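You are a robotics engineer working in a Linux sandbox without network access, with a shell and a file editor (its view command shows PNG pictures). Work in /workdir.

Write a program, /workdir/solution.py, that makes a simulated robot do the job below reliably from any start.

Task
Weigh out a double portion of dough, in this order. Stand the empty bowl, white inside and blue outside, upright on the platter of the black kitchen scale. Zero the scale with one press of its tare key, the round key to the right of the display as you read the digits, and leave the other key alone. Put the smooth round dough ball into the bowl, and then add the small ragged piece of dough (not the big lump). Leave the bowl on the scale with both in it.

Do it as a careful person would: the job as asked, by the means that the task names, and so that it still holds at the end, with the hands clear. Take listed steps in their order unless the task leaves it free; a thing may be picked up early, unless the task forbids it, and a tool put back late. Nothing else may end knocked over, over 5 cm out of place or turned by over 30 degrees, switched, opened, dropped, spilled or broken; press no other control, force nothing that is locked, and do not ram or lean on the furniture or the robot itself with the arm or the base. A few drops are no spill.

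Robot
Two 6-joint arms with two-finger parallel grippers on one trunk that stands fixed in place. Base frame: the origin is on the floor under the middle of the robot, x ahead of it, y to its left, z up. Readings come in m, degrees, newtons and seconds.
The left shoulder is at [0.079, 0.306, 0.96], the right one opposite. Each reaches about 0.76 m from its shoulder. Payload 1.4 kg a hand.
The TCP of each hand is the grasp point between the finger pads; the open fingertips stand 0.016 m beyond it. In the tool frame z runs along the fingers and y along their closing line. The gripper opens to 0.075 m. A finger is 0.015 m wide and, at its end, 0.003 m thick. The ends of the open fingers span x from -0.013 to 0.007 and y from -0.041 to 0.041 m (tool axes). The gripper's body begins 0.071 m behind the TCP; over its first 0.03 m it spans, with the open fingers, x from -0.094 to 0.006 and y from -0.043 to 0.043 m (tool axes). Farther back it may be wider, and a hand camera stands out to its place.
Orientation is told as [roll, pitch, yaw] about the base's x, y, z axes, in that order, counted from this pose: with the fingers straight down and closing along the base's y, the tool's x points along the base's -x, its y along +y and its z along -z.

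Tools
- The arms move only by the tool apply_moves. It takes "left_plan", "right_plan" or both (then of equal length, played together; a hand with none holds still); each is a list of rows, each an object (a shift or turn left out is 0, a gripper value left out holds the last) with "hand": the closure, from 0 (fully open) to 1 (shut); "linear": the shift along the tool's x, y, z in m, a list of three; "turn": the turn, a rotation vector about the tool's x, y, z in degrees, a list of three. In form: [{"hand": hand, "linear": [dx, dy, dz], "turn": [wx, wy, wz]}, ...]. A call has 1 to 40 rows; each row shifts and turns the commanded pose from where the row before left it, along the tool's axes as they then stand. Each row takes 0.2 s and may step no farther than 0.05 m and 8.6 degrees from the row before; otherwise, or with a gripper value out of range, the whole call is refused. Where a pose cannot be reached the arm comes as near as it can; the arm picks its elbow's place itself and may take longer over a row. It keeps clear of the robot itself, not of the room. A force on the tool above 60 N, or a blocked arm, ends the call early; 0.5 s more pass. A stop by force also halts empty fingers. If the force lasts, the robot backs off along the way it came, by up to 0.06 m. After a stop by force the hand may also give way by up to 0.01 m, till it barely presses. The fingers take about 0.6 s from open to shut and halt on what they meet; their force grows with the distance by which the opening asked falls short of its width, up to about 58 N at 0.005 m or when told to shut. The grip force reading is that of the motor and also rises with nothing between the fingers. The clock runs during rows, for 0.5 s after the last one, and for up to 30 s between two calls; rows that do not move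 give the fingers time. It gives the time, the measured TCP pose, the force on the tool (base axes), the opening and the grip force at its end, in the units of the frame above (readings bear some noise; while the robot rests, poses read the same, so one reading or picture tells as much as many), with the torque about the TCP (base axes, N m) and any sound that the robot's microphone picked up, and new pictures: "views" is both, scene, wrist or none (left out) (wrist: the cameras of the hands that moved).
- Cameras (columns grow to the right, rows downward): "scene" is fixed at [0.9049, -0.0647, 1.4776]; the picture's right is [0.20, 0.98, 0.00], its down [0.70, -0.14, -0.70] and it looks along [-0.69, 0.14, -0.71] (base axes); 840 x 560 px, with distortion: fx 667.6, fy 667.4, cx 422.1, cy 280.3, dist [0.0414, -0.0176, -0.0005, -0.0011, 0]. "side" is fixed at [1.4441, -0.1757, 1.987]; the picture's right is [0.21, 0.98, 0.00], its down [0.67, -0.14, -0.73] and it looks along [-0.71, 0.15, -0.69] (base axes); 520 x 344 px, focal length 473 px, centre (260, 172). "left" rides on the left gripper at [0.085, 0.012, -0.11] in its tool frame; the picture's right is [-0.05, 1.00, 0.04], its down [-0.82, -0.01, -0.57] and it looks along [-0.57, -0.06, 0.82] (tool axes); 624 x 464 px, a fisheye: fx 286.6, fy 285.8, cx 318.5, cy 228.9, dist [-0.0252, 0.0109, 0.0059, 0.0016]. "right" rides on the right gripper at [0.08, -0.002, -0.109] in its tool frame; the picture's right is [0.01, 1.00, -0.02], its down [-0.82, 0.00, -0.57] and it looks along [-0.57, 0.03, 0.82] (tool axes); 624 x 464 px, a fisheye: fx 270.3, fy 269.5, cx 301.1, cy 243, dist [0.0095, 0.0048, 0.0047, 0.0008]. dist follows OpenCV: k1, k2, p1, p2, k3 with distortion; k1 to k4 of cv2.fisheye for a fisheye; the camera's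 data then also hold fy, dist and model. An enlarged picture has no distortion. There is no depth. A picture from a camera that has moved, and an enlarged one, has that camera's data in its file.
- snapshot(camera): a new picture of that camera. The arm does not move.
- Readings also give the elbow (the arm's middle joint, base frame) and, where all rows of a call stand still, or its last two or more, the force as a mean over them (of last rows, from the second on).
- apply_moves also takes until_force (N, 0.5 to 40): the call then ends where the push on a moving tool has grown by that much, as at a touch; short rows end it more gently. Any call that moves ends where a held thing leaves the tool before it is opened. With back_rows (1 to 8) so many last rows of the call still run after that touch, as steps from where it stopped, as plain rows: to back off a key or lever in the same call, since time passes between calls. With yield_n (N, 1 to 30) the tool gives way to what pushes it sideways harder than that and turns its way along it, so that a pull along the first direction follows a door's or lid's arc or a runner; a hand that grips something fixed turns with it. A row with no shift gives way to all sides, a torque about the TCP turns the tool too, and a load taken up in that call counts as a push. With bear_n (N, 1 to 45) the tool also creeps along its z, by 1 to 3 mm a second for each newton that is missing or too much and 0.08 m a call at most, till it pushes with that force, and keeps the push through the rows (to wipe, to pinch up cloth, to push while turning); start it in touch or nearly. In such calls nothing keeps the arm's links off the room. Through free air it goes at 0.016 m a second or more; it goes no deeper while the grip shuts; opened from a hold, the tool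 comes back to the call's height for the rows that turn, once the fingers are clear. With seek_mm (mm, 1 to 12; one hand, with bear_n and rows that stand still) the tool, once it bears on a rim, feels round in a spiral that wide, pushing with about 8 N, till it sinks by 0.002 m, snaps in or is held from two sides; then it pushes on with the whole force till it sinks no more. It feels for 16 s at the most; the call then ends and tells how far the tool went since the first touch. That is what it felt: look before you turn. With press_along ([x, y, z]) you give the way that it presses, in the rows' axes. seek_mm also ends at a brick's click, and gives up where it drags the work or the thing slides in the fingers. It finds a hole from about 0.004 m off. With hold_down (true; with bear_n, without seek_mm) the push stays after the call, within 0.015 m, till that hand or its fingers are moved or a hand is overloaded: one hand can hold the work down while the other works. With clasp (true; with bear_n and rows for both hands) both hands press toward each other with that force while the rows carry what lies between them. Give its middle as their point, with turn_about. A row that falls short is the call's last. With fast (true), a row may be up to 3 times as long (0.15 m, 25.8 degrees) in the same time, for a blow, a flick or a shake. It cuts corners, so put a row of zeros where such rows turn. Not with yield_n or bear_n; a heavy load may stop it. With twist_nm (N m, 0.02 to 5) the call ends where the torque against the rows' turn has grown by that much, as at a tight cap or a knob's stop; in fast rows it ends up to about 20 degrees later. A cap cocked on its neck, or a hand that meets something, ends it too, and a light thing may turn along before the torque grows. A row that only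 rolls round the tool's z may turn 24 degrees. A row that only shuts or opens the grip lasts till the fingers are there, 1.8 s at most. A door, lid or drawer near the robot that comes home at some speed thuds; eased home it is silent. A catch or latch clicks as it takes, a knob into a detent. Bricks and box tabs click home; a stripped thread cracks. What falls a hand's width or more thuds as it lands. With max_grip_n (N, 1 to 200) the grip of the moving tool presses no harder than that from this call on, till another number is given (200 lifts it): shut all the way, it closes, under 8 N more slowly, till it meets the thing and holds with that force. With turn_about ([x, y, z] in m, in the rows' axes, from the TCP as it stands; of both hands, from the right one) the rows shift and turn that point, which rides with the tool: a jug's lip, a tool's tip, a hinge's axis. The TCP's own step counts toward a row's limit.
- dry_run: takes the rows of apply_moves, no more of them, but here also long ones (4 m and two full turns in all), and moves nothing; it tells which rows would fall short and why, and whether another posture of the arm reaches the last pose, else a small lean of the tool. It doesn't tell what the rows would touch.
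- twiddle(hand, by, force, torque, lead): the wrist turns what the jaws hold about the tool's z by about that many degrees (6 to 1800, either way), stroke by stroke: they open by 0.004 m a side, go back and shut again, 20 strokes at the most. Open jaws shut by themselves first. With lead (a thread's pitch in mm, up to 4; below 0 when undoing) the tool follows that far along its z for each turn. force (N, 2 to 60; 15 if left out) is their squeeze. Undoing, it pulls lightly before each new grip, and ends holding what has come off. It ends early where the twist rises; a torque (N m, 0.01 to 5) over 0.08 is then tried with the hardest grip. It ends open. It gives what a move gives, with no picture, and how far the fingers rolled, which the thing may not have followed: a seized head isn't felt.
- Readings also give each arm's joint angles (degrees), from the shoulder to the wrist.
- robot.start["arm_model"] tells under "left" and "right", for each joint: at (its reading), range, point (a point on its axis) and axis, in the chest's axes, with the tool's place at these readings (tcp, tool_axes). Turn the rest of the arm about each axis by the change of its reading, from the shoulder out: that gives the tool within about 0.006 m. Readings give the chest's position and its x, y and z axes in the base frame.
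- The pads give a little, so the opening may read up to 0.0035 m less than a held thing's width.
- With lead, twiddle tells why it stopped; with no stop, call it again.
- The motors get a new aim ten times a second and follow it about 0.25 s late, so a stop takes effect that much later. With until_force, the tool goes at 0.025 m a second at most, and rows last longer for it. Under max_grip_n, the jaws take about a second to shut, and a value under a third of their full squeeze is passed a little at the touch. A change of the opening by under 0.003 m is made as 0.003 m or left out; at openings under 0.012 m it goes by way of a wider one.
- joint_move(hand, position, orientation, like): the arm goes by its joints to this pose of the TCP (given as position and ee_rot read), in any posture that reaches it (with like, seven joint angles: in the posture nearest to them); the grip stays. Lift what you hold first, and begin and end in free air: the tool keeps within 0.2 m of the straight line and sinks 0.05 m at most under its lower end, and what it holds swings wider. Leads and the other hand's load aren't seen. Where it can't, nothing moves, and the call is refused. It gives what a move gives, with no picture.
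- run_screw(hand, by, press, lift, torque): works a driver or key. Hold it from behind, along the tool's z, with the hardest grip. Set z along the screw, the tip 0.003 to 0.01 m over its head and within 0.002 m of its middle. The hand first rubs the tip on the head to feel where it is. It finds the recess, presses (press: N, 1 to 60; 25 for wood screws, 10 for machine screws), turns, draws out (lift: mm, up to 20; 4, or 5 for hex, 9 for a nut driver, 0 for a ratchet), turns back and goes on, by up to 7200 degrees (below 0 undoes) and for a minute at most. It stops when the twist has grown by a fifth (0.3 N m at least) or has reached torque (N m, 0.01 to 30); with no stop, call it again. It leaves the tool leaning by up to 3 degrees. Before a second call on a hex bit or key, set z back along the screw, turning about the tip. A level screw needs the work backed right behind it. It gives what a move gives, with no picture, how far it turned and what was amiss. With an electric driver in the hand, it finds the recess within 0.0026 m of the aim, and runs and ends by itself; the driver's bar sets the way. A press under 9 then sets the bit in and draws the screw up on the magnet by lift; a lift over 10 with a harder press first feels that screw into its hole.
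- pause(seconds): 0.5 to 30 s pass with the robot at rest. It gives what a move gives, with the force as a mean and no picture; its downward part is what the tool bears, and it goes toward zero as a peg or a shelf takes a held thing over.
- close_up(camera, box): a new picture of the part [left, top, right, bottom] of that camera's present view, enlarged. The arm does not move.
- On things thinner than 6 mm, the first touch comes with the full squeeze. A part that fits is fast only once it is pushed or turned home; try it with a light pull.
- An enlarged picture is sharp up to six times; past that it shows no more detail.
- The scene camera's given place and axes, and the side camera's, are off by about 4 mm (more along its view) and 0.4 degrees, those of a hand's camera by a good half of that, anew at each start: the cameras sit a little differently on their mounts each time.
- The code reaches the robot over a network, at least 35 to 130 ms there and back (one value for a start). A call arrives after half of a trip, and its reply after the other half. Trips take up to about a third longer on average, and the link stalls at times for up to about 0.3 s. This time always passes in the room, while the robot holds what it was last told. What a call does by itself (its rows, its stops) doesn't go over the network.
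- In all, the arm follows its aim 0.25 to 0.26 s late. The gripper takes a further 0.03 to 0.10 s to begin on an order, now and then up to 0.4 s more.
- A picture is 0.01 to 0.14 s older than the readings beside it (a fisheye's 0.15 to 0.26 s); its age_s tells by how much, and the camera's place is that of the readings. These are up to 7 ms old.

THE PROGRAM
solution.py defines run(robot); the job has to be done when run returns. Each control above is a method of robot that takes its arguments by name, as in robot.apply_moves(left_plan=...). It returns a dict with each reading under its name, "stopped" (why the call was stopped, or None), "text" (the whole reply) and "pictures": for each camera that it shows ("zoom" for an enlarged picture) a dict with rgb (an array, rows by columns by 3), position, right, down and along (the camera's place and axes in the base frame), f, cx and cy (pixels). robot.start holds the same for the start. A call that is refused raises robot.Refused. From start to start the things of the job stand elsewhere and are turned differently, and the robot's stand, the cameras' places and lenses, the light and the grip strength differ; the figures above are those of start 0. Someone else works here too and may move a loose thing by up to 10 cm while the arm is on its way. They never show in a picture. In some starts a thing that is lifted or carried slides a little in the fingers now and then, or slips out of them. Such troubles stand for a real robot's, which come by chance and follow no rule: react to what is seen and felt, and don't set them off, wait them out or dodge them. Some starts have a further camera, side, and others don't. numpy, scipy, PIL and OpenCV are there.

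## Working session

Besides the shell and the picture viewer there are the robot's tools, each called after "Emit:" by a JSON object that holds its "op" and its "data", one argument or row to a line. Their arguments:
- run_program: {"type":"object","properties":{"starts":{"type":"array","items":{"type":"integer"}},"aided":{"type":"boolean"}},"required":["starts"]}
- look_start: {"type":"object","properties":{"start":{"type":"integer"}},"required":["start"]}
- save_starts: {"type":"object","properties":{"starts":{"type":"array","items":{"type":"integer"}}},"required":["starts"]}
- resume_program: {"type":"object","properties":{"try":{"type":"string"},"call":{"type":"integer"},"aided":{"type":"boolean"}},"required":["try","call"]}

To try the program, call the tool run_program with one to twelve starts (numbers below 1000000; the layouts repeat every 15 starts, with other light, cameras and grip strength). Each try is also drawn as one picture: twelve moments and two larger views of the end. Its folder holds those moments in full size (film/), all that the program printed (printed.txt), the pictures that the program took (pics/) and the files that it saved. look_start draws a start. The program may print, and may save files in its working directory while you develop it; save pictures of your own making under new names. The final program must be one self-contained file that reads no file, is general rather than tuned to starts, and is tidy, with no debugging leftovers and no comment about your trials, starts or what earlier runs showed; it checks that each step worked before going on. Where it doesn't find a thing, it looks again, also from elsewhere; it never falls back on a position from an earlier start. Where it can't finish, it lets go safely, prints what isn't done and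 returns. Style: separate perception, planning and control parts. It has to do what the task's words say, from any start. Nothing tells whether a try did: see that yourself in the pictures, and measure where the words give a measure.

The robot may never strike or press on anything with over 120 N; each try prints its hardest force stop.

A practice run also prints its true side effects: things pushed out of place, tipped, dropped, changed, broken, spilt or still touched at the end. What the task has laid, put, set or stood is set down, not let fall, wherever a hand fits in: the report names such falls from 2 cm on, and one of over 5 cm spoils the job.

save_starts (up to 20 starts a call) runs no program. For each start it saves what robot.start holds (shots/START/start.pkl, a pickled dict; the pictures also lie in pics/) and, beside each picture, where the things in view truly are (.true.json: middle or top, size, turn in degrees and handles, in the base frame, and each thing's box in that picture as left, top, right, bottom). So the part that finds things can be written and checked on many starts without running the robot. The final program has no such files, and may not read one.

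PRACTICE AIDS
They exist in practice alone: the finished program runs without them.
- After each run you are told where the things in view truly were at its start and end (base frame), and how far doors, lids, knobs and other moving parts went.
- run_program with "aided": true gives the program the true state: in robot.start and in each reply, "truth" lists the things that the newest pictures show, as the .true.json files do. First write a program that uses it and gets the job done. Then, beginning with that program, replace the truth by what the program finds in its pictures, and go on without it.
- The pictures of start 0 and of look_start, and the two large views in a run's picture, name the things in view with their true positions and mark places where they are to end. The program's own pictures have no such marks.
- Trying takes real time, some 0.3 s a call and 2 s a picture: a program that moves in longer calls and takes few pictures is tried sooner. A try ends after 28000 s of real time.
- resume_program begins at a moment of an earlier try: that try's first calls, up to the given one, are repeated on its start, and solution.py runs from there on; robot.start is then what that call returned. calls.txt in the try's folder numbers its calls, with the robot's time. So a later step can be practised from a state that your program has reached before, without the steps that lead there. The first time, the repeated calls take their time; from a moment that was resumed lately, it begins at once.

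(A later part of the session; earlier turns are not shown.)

Emit:
{"op": "run_program", "data": {
  "starts": [130,131,132,133,134,135,136,137,138,139,140,141]
}}

```text
start 130: the program ran to its end; ended at 228 s after 173 calls; force stops 0; side effects: none; picture: runs/059_start130/film.png
truly, at the start (base frame, m): cereal bowl middle [0.358, -0.356, 0.75], turned -165.0 degrees; scale platter top [0.332, -0.094, 0.744], turned 175.0 degrees; tare key middle [0.294, 0.013, 0.737], slid to -0.0 (shut 0.0, open 0.002); dough ball middle [0.264, 0.154, 0.728]; torn dough piece middle [0.363, 0.155, 0.724]; power key middle [0.388, 0.005, 0.737], slid to -0.0 (shut 0.0, open 0.002); kitchen scale middle [0.334, -0.064, 0.73], turned 175.0 degrees; ball tray middle [0.669, -0.286, 0.724], turned 96.0 degrees
truly, at the end (base frame, m): cereal bowl middle [0.33, -0.095, 0.778], turned -132.0 degrees; scale platter top [0.332, -0.094, 0.744], turned 175.0 degrees; tare key middle [0.294, 0.013, 0.737], slid to -0.0 (shut 0.0, open 0.002); dough ball middle [0.337, -0.097, 0.766]; torn dough piece middle [0.307, -0.112, 0.765]; kitchen scale middle [0.334, -0.064, 0.73], turned 175.0 degrees; dough lump middle [0.635, 0.225, 0.742]; ball tray middle [0.669, -0.286, 0.724], turned 96.0 degrees; power key middle [0.388, 0.005, 0.737], slid to -0.0 (shut 0.0, open 0.002)
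truly, parts that move: tare key slides from 0 (shut) to 2 (open) mm: -0 at the start, -0 to 1.5 on the way, -0 at the end; power key slides from 0 (shut) to 2 (open) mm: -0 at the start, -0 to -0 on the way, -0 at the end
Done: the bowl stands on the zeroed scale with both portions of dough in it.

start 131: the program ran to its end; ended at 261 s after 202 calls; force stops 0; side effects: none; picture: runs/059_start131/film.png
truly, at the start (base frame, m): cereal bowl middle [0.488, -0.06, 0.759], turned 51.0 degrees; scale platter top [0.341, 0.231, 0.753], turned -144.0 degrees; tare key middle [0.243, 0.288, 0.746], slid to -0.0 (shut 0.0, open 0.002); dough ball middle [0.149, 0.39, 0.738]; torn dough piece middle [0.23, 0.448, 0.733]; power key middle [0.319, 0.343, 0.746], slid to -0.0 (shut 0.0, open 0.002); kitchen scale middle [0.324, 0.256, 0.739], turned -144.0 degrees; dough lump middle [0.413, 0.661, 0.751]; dough tray middle [0.439, 0.641, 0.733], turned 128.0 degrees
truly, at the end (base frame, m): cereal bowl middle [0.339, 0.23, 0.787], turned 109.0 degrees; scale platter top [0.341, 0.231, 0.753], turned -144.0 degrees; tare key middle [0.243, 0.288, 0.746], slid to -0.0 (shut 0.0, open 0.002); dough ball middle [0.354, 0.23, 0.774]; torn dough piece middle [0.316, 0.23, 0.772]; power key middle [0.319, 0.343, 0.746], slid to -0.0 (shut 0.0, open 0.002); kitchen scale middle [0.324, 0.256, 0.739], turned -144.0 degrees; dough lump middle [0.413, 0.661, 0.751]; dough tray middle [0.439, 0.641, 0.733], turned 128.0 degrees
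truly, parts that move: tare key slides from 0 (shut) to 2 (open) mm: -0 at the start, -0 to 1.5 on the way, -0 at the end; power key slides from 0 (shut) to 2 (open) mm: -0 at the start, -0 to -0 on the way, -0 at the end
Done: the bowl stands on the zeroed scale with both portions of dough in it.

start 132: the program ran to its end; ended at 230 s after 160 calls; force stops 0; side effects: none; picture: runs/059_start132/film.png
truly, at the start (base frame, m): cereal bowl middle [0.547, 0.019, 0.76], turned 168.0 degrees; scale platter top [0.37, 0.191, 0.754], turned -137.0 degrees; tare key middle [0.265, 0.234, 0.747], slid to -0.0 (shut 0.0, open 0.002); dough ball middle [0.147, 0.316, 0.738]; torn dough piece middle [0.218, 0.386, 0.734]; power key middle [0.334, 0.299, 0.747], slid to -0.0 (shut 0.0, open 0.002); kitchen scale middle [0.35, 0.213, 0.74], turned -137.0 degrees; dough lump middle [0.364, 0.625, 0.752]; dough tray middle [0.392, 0.61, 0.734], turned 138.0 degrees
truly, at the end (base frame, m): cereal bowl middle [0.368, 0.195, 0.788], turned -148.0 degrees; scale platter top [0.37, 0.191, 0.754], turned -137.0 degrees; tare key middle [0.265, 0.234, 0.747], slid to -0.0 (shut 0.0, open 0.002); dough ball middle [0.376, 0.202, 0.775]; torn dough piece middle [0.366, 0.167, 0.774]; power key middle [0.334, 0.298, 0.747], slid to -0.0 (shut 0.0, open 0.002); kitchen scale middle [0.35, 0.213, 0.74], turned -137.0 degrees; dough lump middle [0.364, 0.625, 0.752]; dough tray middle [0.392, 0.61, 0.734], turned 138.0 degrees
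truly, parts that move: tare key slides from 0 (shut) to 2 (open) mm: -0 at the start, -0 to 1.5 on the way, -0 at the end; power key slides from 0 (shut) to 2 (open) mm: -0 at the start, -0 to -0 on the way, -0 at the end
Done: the bowl stands on the zeroed scale with both portions of dough in it.

start 133: the program ran to its end; ended at 224 s after 162 calls; force stops 0; side effects: none; picture: runs/059_start133/film.png
truly, at the start (base frame, m): cereal bowl middle [0.571, -0.117, 0.744], turned -122.0 degrees; scale platter top [0.388, 0.101, 0.738], turned -131.0 degrees; tare key middle [0.279, 0.134, 0.731], slid to -0.0 (shut 0.0, open 0.002); dough ball middle [0.182, 0.246, 0.722]; torn dough piece middle [0.259, 0.309, 0.718]; power key middle [0.341, 0.205, 0.731], slid to -0.0 (shut 0.0, open 0.002); kitchen scale middle [0.365, 0.121, 0.724], turned -131.0 degrees
truly, at the end (base frame, m): cereal bowl middle [0.387, 0.103, 0.772], turned -87.0 degrees; scale platter top [0.388, 0.101, 0.738], turned -131.0 degrees; tare key middle [0.279, 0.134, 0.731], slid to -0.0 (shut 0.0, open 0.002); dough ball middle [0.405, 0.095, 0.755]; torn dough piece middle [0.367, 0.106, 0.755]; power key middle [0.341, 0.205, 0.731], slid to -0.0 (shut 0.0, open 0.002); dough lump middle [0.429, 0.532, 0.736]; dough tray middle [0.456, 0.515, 0.718], turned 132.0 degrees; kitchen scale middle [0.365, 0.121, 0.724], turned -131.0 degrees
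truly, parts that move: tare key slides from 0 (shut) to 2 (open) mm: -0 at the start, -0 to 1.5 on the way, -0 at the end; power key slides from 0 (shut) to 2 (open) mm: -0 at the start, -0 to -0 on the way, -0 at the end
Done: the bowl stands on the zeroed scale with both portions of dough in it.

start 134: the program ran to its end; ended at 272 s after 210 calls; force stops 0; side effects: none; picture: runs/059_start134/film.png
truly, at the start (base frame, m): cereal bowl middle [0.435, -0.041, 0.747], turned -70.0 degrees; scale platter top [0.33, 0.13, 0.74], turned -154.0 degrees; tare key middle [0.243, 0.203, 0.734], slid to -0.0 (shut 0.0, open 0.002); dough ball middle [0.136, 0.281, 0.725]; torn dough piece middle [0.215, 0.342, 0.72]; power key middle [0.328, 0.244, 0.734], slid to -0.0 (shut 0.0, open 0.002); kitchen scale middle [0.317, 0.157, 0.727], turned -154.0 degrees; dough lump middle [0.39, 0.561, 0.739]; dough tray middle [0.416, 0.542, 0.721], turned 130.0 degrees
truly, at the end (base frame, m): cereal bowl middle [0.333, 0.127, 0.774], turned -21.0 degrees; scale platter top [0.33, 0.13, 0.74], turned -154.0 degrees; tare key middle [0.243, 0.203, 0.734], slid to -0.0 (shut 0.0, open 0.002); dough ball middle [0.326, 0.13, 0.76]; torn dough piece middle [0.352, 0.118, 0.767]; power key middle [0.328, 0.244, 0.734], slid to -0.0 (shut 0.0, open 0.002); dough lump middle [0.39, 0.561, 0.739]; dough tray middle [0.416, 0.542, 0.721], turned 130.0 degrees; kitchen scale middle [0.317, 0.157, 0.727], turned -154.0 degrees
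truly, parts that move: tare key slides from 0 (shut) to 2 (open) mm: -0 at the start, -0 to 1.5 on the way, -0 at the end; power key slides from 0 (shut) to 2 (open) mm: -0 at the start, -0 to -0 on the way, -0 at the end
Done: the bowl stands on the zeroed scale with both portions of dough in it.

start 135: the program ran to its end; ended at 436 s after 256 calls; force stops 0; side effects: none; picture: runs/059_start135/film.png
truly, at the start (base frame, m): cereal bowl middle [0.435, -0.046, 0.754], turned 123.0 degrees; scale platter top [0.288, 0.179, 0.748], turned -136.0 degrees; tare key middle [0.183, 0.221, 0.741], slid to -0.0 (shut 0.0, open 0.002); dough ball middle [0.09, 0.335, 0.733]; torn dough piece middle [0.171, 0.392, 0.728]; power key middle [0.251, 0.286, 0.741], slid to -0.0 (shut 0.0, open 0.002); kitchen scale middle [0.268, 0.201, 0.734], turned -136.0 degrees; dough lump middle [0.356, 0.603, 0.746]; dough tray middle [0.382, 0.583, 0.729], turned 128.0 degrees
truly, at the end (base frame, m): cereal bowl middle [0.289, 0.179, 0.782], turned -152.0 degrees; scale platter top [0.288, 0.178, 0.748], turned -135.0 degrees; dough ball middle [0.09, 0.335, 0.733]; torn dough piece middle [0.171, 0.392, 0.728]; power key middle [0.249, 0.285, 0.741], slid to -0.0 (shut 0.0, open 0.002); kitchen scale middle [0.267, 0.199, 0.734], turned -135.0 degrees; dough lump middle [0.356, 0.603, 0.746]; dough tray middle [0.382, 0.583, 0.729], turned 128.0 degrees
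truly, parts that move: tare key slides from 0 (shut) to 2 (open) mm: -0 at the start, -0 to 1.5 on the way, -0 at the end; power key slides from 0 (shut) to 2 (open) mm: -0 at the start, -0 to -0 on the way, -0 at the end
Trouble: the hand's camera doesn't see the ball.
Trouble: the ball wasn't found.
Trouble: the ball wasn't found.
Not done: putting the dough ball into the bowl; adding the ragged piece of dough.

start 136: the program ran to its end; ended at 232 s after 180 calls; force stops 0; side effects: none; picture: runs/059_start136/film.png
truly, at the start (base frame, m): cereal bowl middle [0.281, -0.326, 0.75], turned 104.0 degrees; scale platter top [0.293, -0.077, 0.744], turned 169.0 degrees; tare key middle [0.267, 0.034, 0.737], slid to -0.0 (shut 0.0, open 0.002); dough ball middle [0.279, 0.186, 0.729]; torn dough piece middle [0.377, 0.168, 0.724]; power key middle [0.359, 0.015, 0.737], slid to -0.0 (shut 0.0, open 0.002); kitchen scale middle [0.299, -0.047, 0.73], turned 169.0 degrees; ball tray middle [0.589, -0.326, 0.725], turned 84.0 degrees
truly, at the end (base frame, m): cereal bowl middle [0.287, -0.075, 0.778], turned 118.0 degrees; scale platter top [0.293, -0.077, 0.744], turned 169.0 degrees; tare key middle [0.267, 0.034, 0.737], slid to -0.0 (shut 0.0, open 0.002); dough ball middle [0.297, -0.082, 0.765]; torn dough piece middle [0.269, -0.062, 0.761]; ball tray middle [0.589, -0.326, 0.725], turned 84.0 degrees; kitchen scale middle [0.299, -0.047, 0.73], turned 169.0 degrees; power key middle [0.359, 0.015, 0.737], slid to -0.0 (shut 0.0, open 0.002)
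truly, parts that move: tare key slides from 0 (shut) to 2 (open) mm: -0 at the start, -0 to 1.5 on the way, -0 at the end; power key slides from 0 (shut) to 2 (open) mm: -0 at the start, -0 to -0 on the way, -0 at the end
Done: the bowl stands on the zeroed scale with both portions of dough in it.

start 137: the program ran to its end; ended at 228 s after 182 calls; force stops 0; side effects: none; picture: runs/059_start137/film.png
truly, at the start (base frame, m): cereal bowl middle [0.583, -0.106, 0.759], turned 115.0 degrees; scale platter top [0.384, 0.07, 0.753], turned -147.0 degrees; tare key middle [0.288, 0.13, 0.746], slid to -0.0 (shut 0.0, open 0.002); dough ball middle [0.169, 0.208, 0.737]; torn dough piece middle [0.242, 0.276, 0.733]; power key middle [0.366, 0.182, 0.746], slid to -0.0 (shut 0.0, open 0.002); kitchen scale middle [0.367, 0.095, 0.739], turned -147.0 degrees; dough lump middle [0.397, 0.51, 0.751]; dough tray middle [0.425, 0.494, 0.733], turned 136.0 degrees
truly, at the end (base frame, m): cereal bowl middle [0.382, 0.072, 0.787], turned 129.0 degrees; scale platter top [0.384, 0.07, 0.753], turned -147.0 degrees; tare key middle [0.288, 0.13, 0.746], slid to -0.0 (shut 0.0, open 0.002); dough ball middle [0.381, 0.072, 0.773]; torn dough piece middle [0.406, 0.055, 0.778]; dough lump middle [0.397, 0.51, 0.751]; dough tray middle [0.425, 0.494, 0.733], turned 136.0 degrees; power key middle [0.366, 0.182, 0.746], slid to -0.0 (shut 0.0, open 0.002); kitchen scale middle [0.367, 0.095, 0.739], turned -147.0 degrees
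truly, parts that move: tare key slides from 0 (shut) to 2 (open) mm: -0 at the start, -0 to 1.5 on the way, -0 at the end; power key slides from 0 (shut) to 2 (open) mm: -0 at the start, -0 to -0 on the way, -0 at the end
Done: the bowl stands on the zeroed scale with both portions of dough in it.

start 138: the program ran to its end; ended at 218 s after 159 calls; force stops 0; side effects: none; picture: runs/059_start138/film.png
truly, at the start (base frame, m): cereal bowl middle [0.556, 0.033, 0.763], turned 46.0 degrees; scale platter top [0.351, 0.244, 0.757], turned -129.0 degrees; tare key middle [0.241, 0.273, 0.75], slid to -0.0 (shut 0.0, open 0.002); dough ball middle [0.142, 0.404, 0.741]; torn dough piece middle [0.222, 0.462, 0.737]; power key middle [0.301, 0.346, 0.75], slid to -0.0 (shut 0.0, open 0.002); kitchen scale middle [0.328, 0.263, 0.743], turned -129.0 degrees; dough lump middle [0.405, 0.675, 0.755]; dough tray middle [0.43, 0.656, 0.737], turned 129.0 degrees
truly, at the end (base frame, m): cereal bowl middle [0.35, 0.242, 0.791], turned 94.0 degrees; scale platter top [0.352, 0.243, 0.757], turned -129.0 degrees; tare key middle [0.242, 0.271, 0.75], slid to -0.0 (shut 0.0, open 0.002); dough ball middle [0.361, 0.248, 0.778]; torn dough piece middle [0.341, 0.219, 0.776]; power key middle [0.301, 0.344, 0.75], slid to -0.0 (shut 0.0, open 0.002); kitchen scale middle [0.329, 0.262, 0.743], turned -129.0 degrees; dough lump middle [0.405, 0.675, 0.755]; dough tray middle [0.43, 0.656, 0.737], turned 129.0 degrees
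truly, parts that move: tare key slides from 0 (shut) to 2 (open) mm: -0 at the start, -0 to 1.5 on the way, -0 at the end; power key slides from 0 (shut) to 2 (open) mm: -0 at the start, -0 to -0 on the way, -0 at the end
Done: the bowl stands on the zeroed scale with both portions of dough in it.

start 139: the program ran to its end; ended at 243 s after 181 calls; force stops 0; side effects: none; picture: runs/059_start139/film.png
truly, at the start (base frame, m): cereal bowl middle [0.565, -0.116, 0.746], turned 129.0 degrees; scale platter top [0.442, 0.05, 0.74], turned -139.0 degrees; tare key middle [0.338, 0.097, 0.733], slid to -0.0 (shut 0.0, open 0.002); dough ball middle [0.221, 0.201, 0.725]; torn dough piece middle [0.297, 0.266, 0.72]; power key middle [0.409, 0.159, 0.733], slid to -0.0 (shut 0.0, open 0.002); kitchen scale middle [0.422, 0.073, 0.726], turned -139.0 degrees
truly, at the end (base frame, m): cereal bowl middle [0.443, 0.05, 0.774], turned 152.0 degrees; scale platter top [0.442, 0.05, 0.74], turned -139.0 degrees; tare key middle [0.338, 0.097, 0.733], slid to -0.0 (shut 0.0, open 0.002); dough ball middle [0.446, 0.042, 0.761]; torn dough piece middle [0.455, 0.071, 0.761]; dough lump middle [0.459, 0.495, 0.738]; dough tray middle [0.487, 0.478, 0.72], turned 134.0 degrees; power key middle [0.409, 0.159, 0.733], slid to -0.0 (shut 0.0, open 0.002); kitchen scale middle [0.422, 0.073, 0.726], turned -139.0 degrees
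truly, parts that move: tare key slides from 0 (shut) to 2 (open) mm: -0 at the start, -0 to 1.5 on the way, -0 at the end; power key slides from 0 (shut) to 2 (open) mm: -0 at the start, -0 to -0 on the way, -0 at the end
Done: the bowl stands on the zeroed scale with both portions of dough in it.

start 140: the program ran to its end; ended at 210 s after 153 calls; force stops 0; side effects: none; picture: runs/059_start140/film.png
truly, at the start (base frame, m): cereal bowl middle [0.481, -0.076, 0.758], turned -134.0 degrees; scale platter top [0.375, 0.173, 0.751], turned -129.0 degrees; tare key middle [0.265, 0.201, 0.744], slid to -0.0 (shut 0.0, open 0.002); dough ball middle [0.176, 0.33, 0.736]; torn dough piece middle [0.258, 0.386, 0.731]; power key middle [0.324, 0.275, 0.744], slid to -0.0 (shut 0.0, open 0.002); kitchen scale middle [0.352, 0.192, 0.737], turned -129.0 degrees; dough lump middle [0.445, 0.595, 0.749]; dough tray middle [0.471, 0.575, 0.732], turned 127.0 degrees
truly, at the end (base frame, m): cereal bowl middle [0.376, 0.166, 0.785], turned -145.0 degrees; scale platter top [0.375, 0.173, 0.751], turned -129.0 degrees; tare key middle [0.265, 0.201, 0.744], slid to -0.0 (shut 0.0, open 0.002); dough ball middle [0.377, 0.151, 0.772]; torn dough piece middle [0.398, 0.171, 0.771]; power key middle [0.324, 0.275, 0.744], slid to -0.0 (shut 0.0, open 0.002); kitchen scale middle [0.352, 0.192, 0.737], turned -129.0 degrees; dough lump middle [0.445, 0.595, 0.749]; dough tray middle [0.471, 0.575, 0.732], turned 127.0 degrees
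truly, parts that move: tare key slides from 0 (shut) to 2 (open) mm: -0 at the start, -0 to 1.5 on the way, -0 at the end; power key slides from 0 (shut) to 2 (open) mm: -0 at the start, -0 to -0 on the way, -0 at the end
Done: the bowl stands on the zeroed scale with both portions of dough in it.

start 141: the program ran to its end; ended at 233 s after 173 calls; force stops 0; side effects: none; picture: runs/059_start141/film.png
truly, at the start (base frame, m): cereal bowl middle [0.522, -0.174, 0.752], turned 125.0 degrees; scale platter top [0.351, 0.112, 0.745], turned -130.0 degrees; tare key middle [0.242, 0.143, 0.739], slid to -0.0 (shut 0.0, open 0.002); dough ball middle [0.156, 0.272, 0.73]; torn dough piece middle [0.238, 0.328, 0.725]; power key middle [0.302, 0.215, 0.739], slid to -0.0 (shut 0.0, open 0.002); kitchen scale middle [0.328, 0.132, 0.732], turned -130.0 degrees; dough lump middle [0.425, 0.537, 0.744]; dough tray middle [0.45, 0.517, 0.726], turned 127.0 degrees
truly, at the end (base frame, m): cereal bowl middle [0.352, 0.112, 0.779], turned 138.0 degrees; scale platter top [0.351, 0.112, 0.745], turned -130.0 degrees; tare key middle [0.242, 0.143, 0.739], slid to -0.0 (shut 0.0, open 0.002); dough ball middle [0.355, 0.098, 0.767]; torn dough piece middle [0.362, 0.137, 0.766]; power key middle [0.302, 0.215, 0.739], slid to -0.0 (shut 0.0, open 0.002); dough lump middle [0.425, 0.537, 0.744]; dough tray middle [0.45, 0.517, 0.726], turned 127.0 degrees; kitchen scale middle [0.328, 0.132, 0.732], turned -130.0 degrees
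truly, parts that move: tare key slides from 0 (shut) to 2 (open) mm: -0 at the start, -0 to 1.5 on the way, -0 at the end; power key slides from 0 (shut) to 2 (open) mm: -0 at the start, -0 to -0 on the way, -0 at the end
Done: the bowl stands on the zeroed scale with both portions of dough in it.
```

Emit:
{"op": "run_program", "data": {
  "starts": [142,143,144]
}}

```text
start 142: the program ran to its end; ended at 223 s after 157 calls; force stops 0; side effects: none; picture: runs/060_start142/film.png
truly, at the start (base frame, m): cereal bowl middle [0.564, -0.14, 0.749], turned 152.0 degrees; scale platter top [0.387, 0.107, 0.743], turned -129.0 degrees; tare key middle [0.277, 0.135, 0.736], slid to -0.0 (shut 0.0, open 0.002); dough ball middle [0.172, 0.234, 0.728]; torn dough piece middle [0.243, 0.303, 0.723]; power key middle [0.336, 0.208, 0.736], slid to -0.0 (shut 0.0, open 0.002); kitchen scale middle [0.364, 0.126, 0.729], turned -129.0 degrees; dough lump middle [0.393, 0.54, 0.741]; dough tray middle [0.421, 0.525, 0.724], turned 137.0 degrees
truly, at the end (base frame, m): cereal bowl middle [0.39, 0.109, 0.777], turned -175.0 degrees; scale platter top [0.387, 0.107, 0.743], turned -129.0 degrees; tare key middle [0.277, 0.135, 0.736], slid to -0.0 (shut 0.0, open 0.002); dough ball middle [0.393, 0.106, 0.762]; torn dough piece middle [0.408, 0.082, 0.771]; power key middle [0.336, 0.208, 0.736], slid to -0.0 (shut 0.0, open 0.002); dough lump middle [0.393, 0.54, 0.741]; dough tray middle [0.421, 0.525, 0.724], turned 137.0 degrees; kitchen scale middle [0.364, 0.126, 0.729], turned -129.0 degrees
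truly, parts that move: tare key slides from 0 (shut) to 2 (open) mm: -0 at the start, -0 to 1.5 on the way, -0 at the end; power key slides from 0 (shut) to 2 (open) mm: -0 at the start, -0 to -0 on the way, -0 at the end
Done: the bowl stands on the zeroed scale with both portions of dough in it.

start 143: the program ran to its end; ended at 224 s after 162 calls; force stops 0; side effects: none; picture: runs/060_start143/film.png
truly, at the start (base frame, m): cereal bowl middle [0.548, -0.136, 0.756], turned 110.0 degrees; scale platter top [0.399, 0.109, 0.75], turned -146.0 degrees; tare key middle [0.303, 0.168, 0.743], slid to -0.0 (shut 0.0, open 0.002); dough ball middle [0.205, 0.264, 0.735]; torn dough piece middle [0.285, 0.323, 0.73]; power key middle [0.381, 0.221, 0.743], slid to -0.0 (shut 0.0, open 0.002); kitchen scale middle [0.383, 0.134, 0.736], turned -146.0 degrees
truly, at the end (base frame, m): cereal bowl middle [0.397, 0.108, 0.784], turned 145.0 degrees; scale platter top [0.399, 0.109, 0.75], turned -146.0 degrees; tare key middle [0.303, 0.168, 0.743], slid to -0.0 (shut 0.0, open 0.002); dough ball middle [0.408, 0.111, 0.769]; torn dough piece middle [0.377, 0.095, 0.77]; power key middle [0.381, 0.221, 0.743], slid to -0.0 (shut 0.0, open 0.002); dough lump middle [0.465, 0.538, 0.748]; dough tray middle [0.491, 0.519, 0.73], turned 129.0 degrees; kitchen scale middle [0.383, 0.134, 0.736], turned -146.0 degrees
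truly, parts that move: tare key slides from 0 (shut) to 2 (open) mm: -0 at the start, -0 to 1.5 on the way, -0 at the end; power key slides from 0 (shut) to 2 (open) mm: -0 at the start, -0 to -0 on the way, -0 at the end
Done: the bowl stands on the zeroed scale with both portions of dough in it.

start 144: the program ran to its end; ended at 233 s after 188 calls; force stops 0; side effects: none; picture: runs/060_start144/film.png
truly, at the start (base frame, m): cereal bowl middle [0.262, -0.304, 0.744], turned 97.0 degrees; scale platter top [0.339, -0.098, 0.738], turned -171.0 degrees; tare key middle [0.277, -0.002, 0.731], slid to -0.0 (shut 0.0, open 0.002); dough ball middle [0.279, 0.142, 0.723]; torn dough piece middle [0.378, 0.139, 0.718]; power key middle [0.37, 0.012, 0.731], slid to -0.0 (shut 0.0, open 0.002); kitchen scale middle [0.334, -0.068, 0.724], turned -171.0 degrees
truly, at the end (base frame, m): cereal bowl middle [0.339, -0.1, 0.772], turned 133.0 degrees; scale platter top [0.339, -0.098, 0.738], turned -171.0 degrees; tare key middle [0.277, -0.002, 0.731], slid to -0.0 (shut 0.0, open 0.002); dough ball middle [0.338, -0.11, 0.758]; torn dough piece middle [0.363, -0.086, 0.759]; kitchen scale middle [0.334, -0.068, 0.724], turned -171.0 degrees; ball tray middle [0.661, -0.318, 0.718], turned 93.0 degrees; power key middle [0.37, 0.012, 0.731], slid to -0.0 (shut 0.0, open 0.002)
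truly, parts that move: tare key slides from 0 (shut) to 2 (open) mm: -0 at the start, -0 to 1.5 on the way, -0 at the end; power key slides from 0 (shut) to 2 (open) mm: -0 at the start, -0 to -0 on the way, -0 at the end
Done: the bowl stands on the zeroed scale with both portions of dough in it.
```

```bash
cd /workdir/runs; python -c "
from PIL import Image, ImageDraw; import glob
D=sorted(glob.glob('059_*')+glob.glob('060_*'))
W=Image.new('RGB',(400*5,298*3))
for i,d in enumerate(D):
    im=Image.open(sorted(glob.glob(d+'/pics/*left.png'))[-1]).resize((400,298),Image.LANCZOS); ImageDraw.Draw(im).text((4,4),d[-3:],fill='yellow'); W.paste(im,(400*(i%5),298*(i//5)))
W.save('/workdir/view/a.png')"; cmp /workdir/solution.py /workdir/dev/good6.py && echo same
```

```text
same
```

View /workdir/view/a.png

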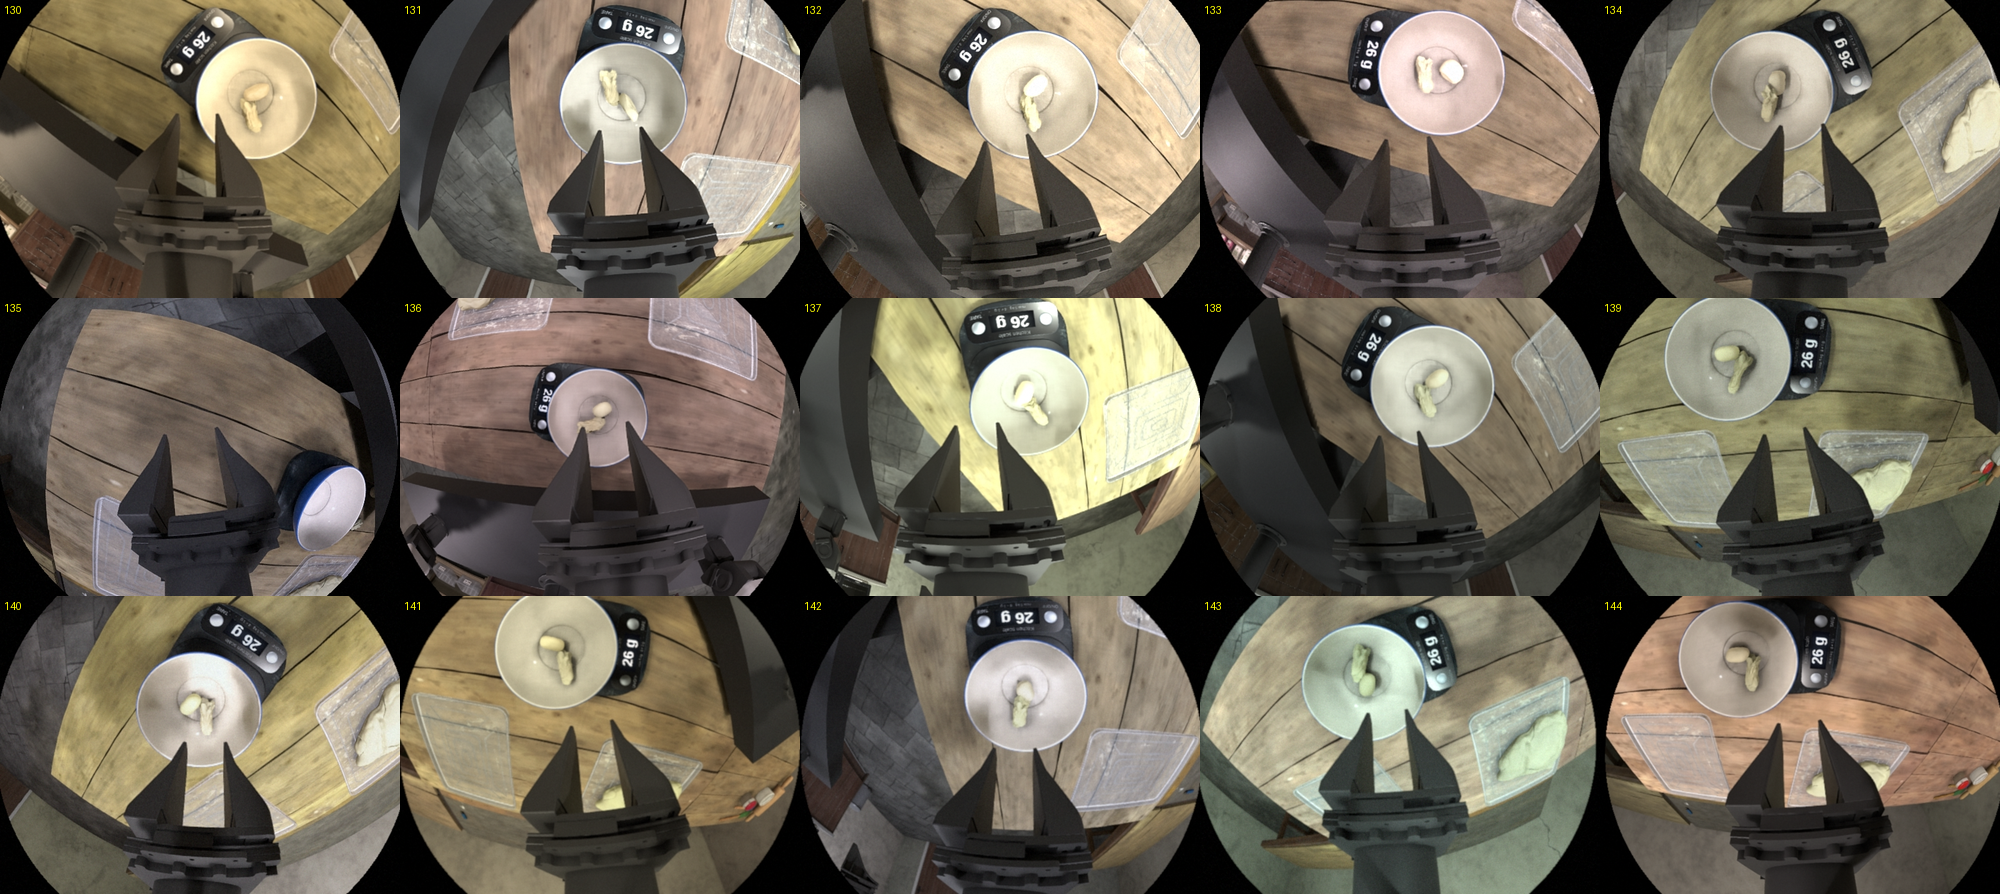

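View /workdir/runs/059_start135/film.png

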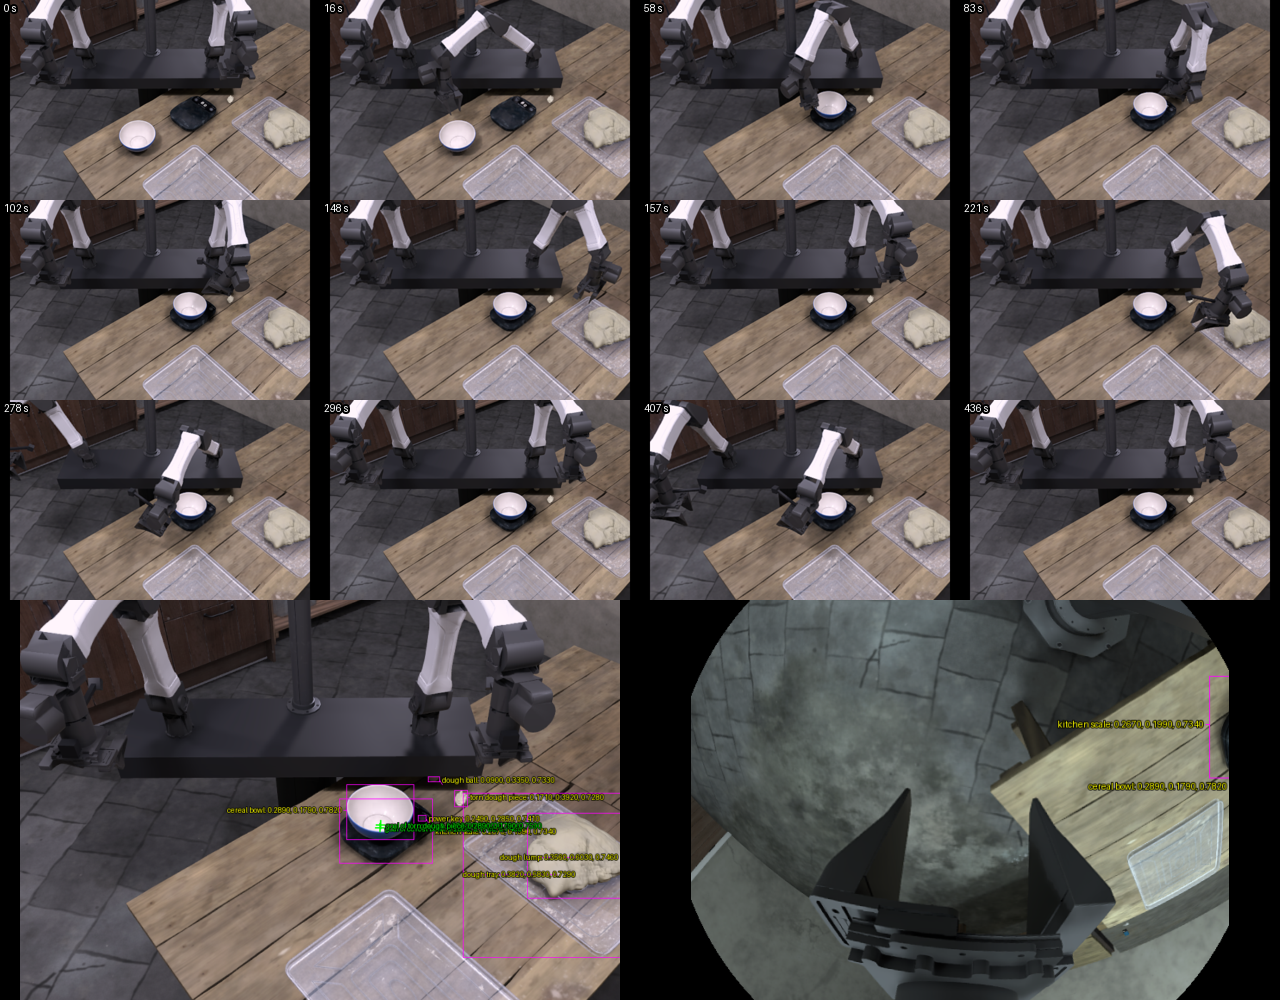

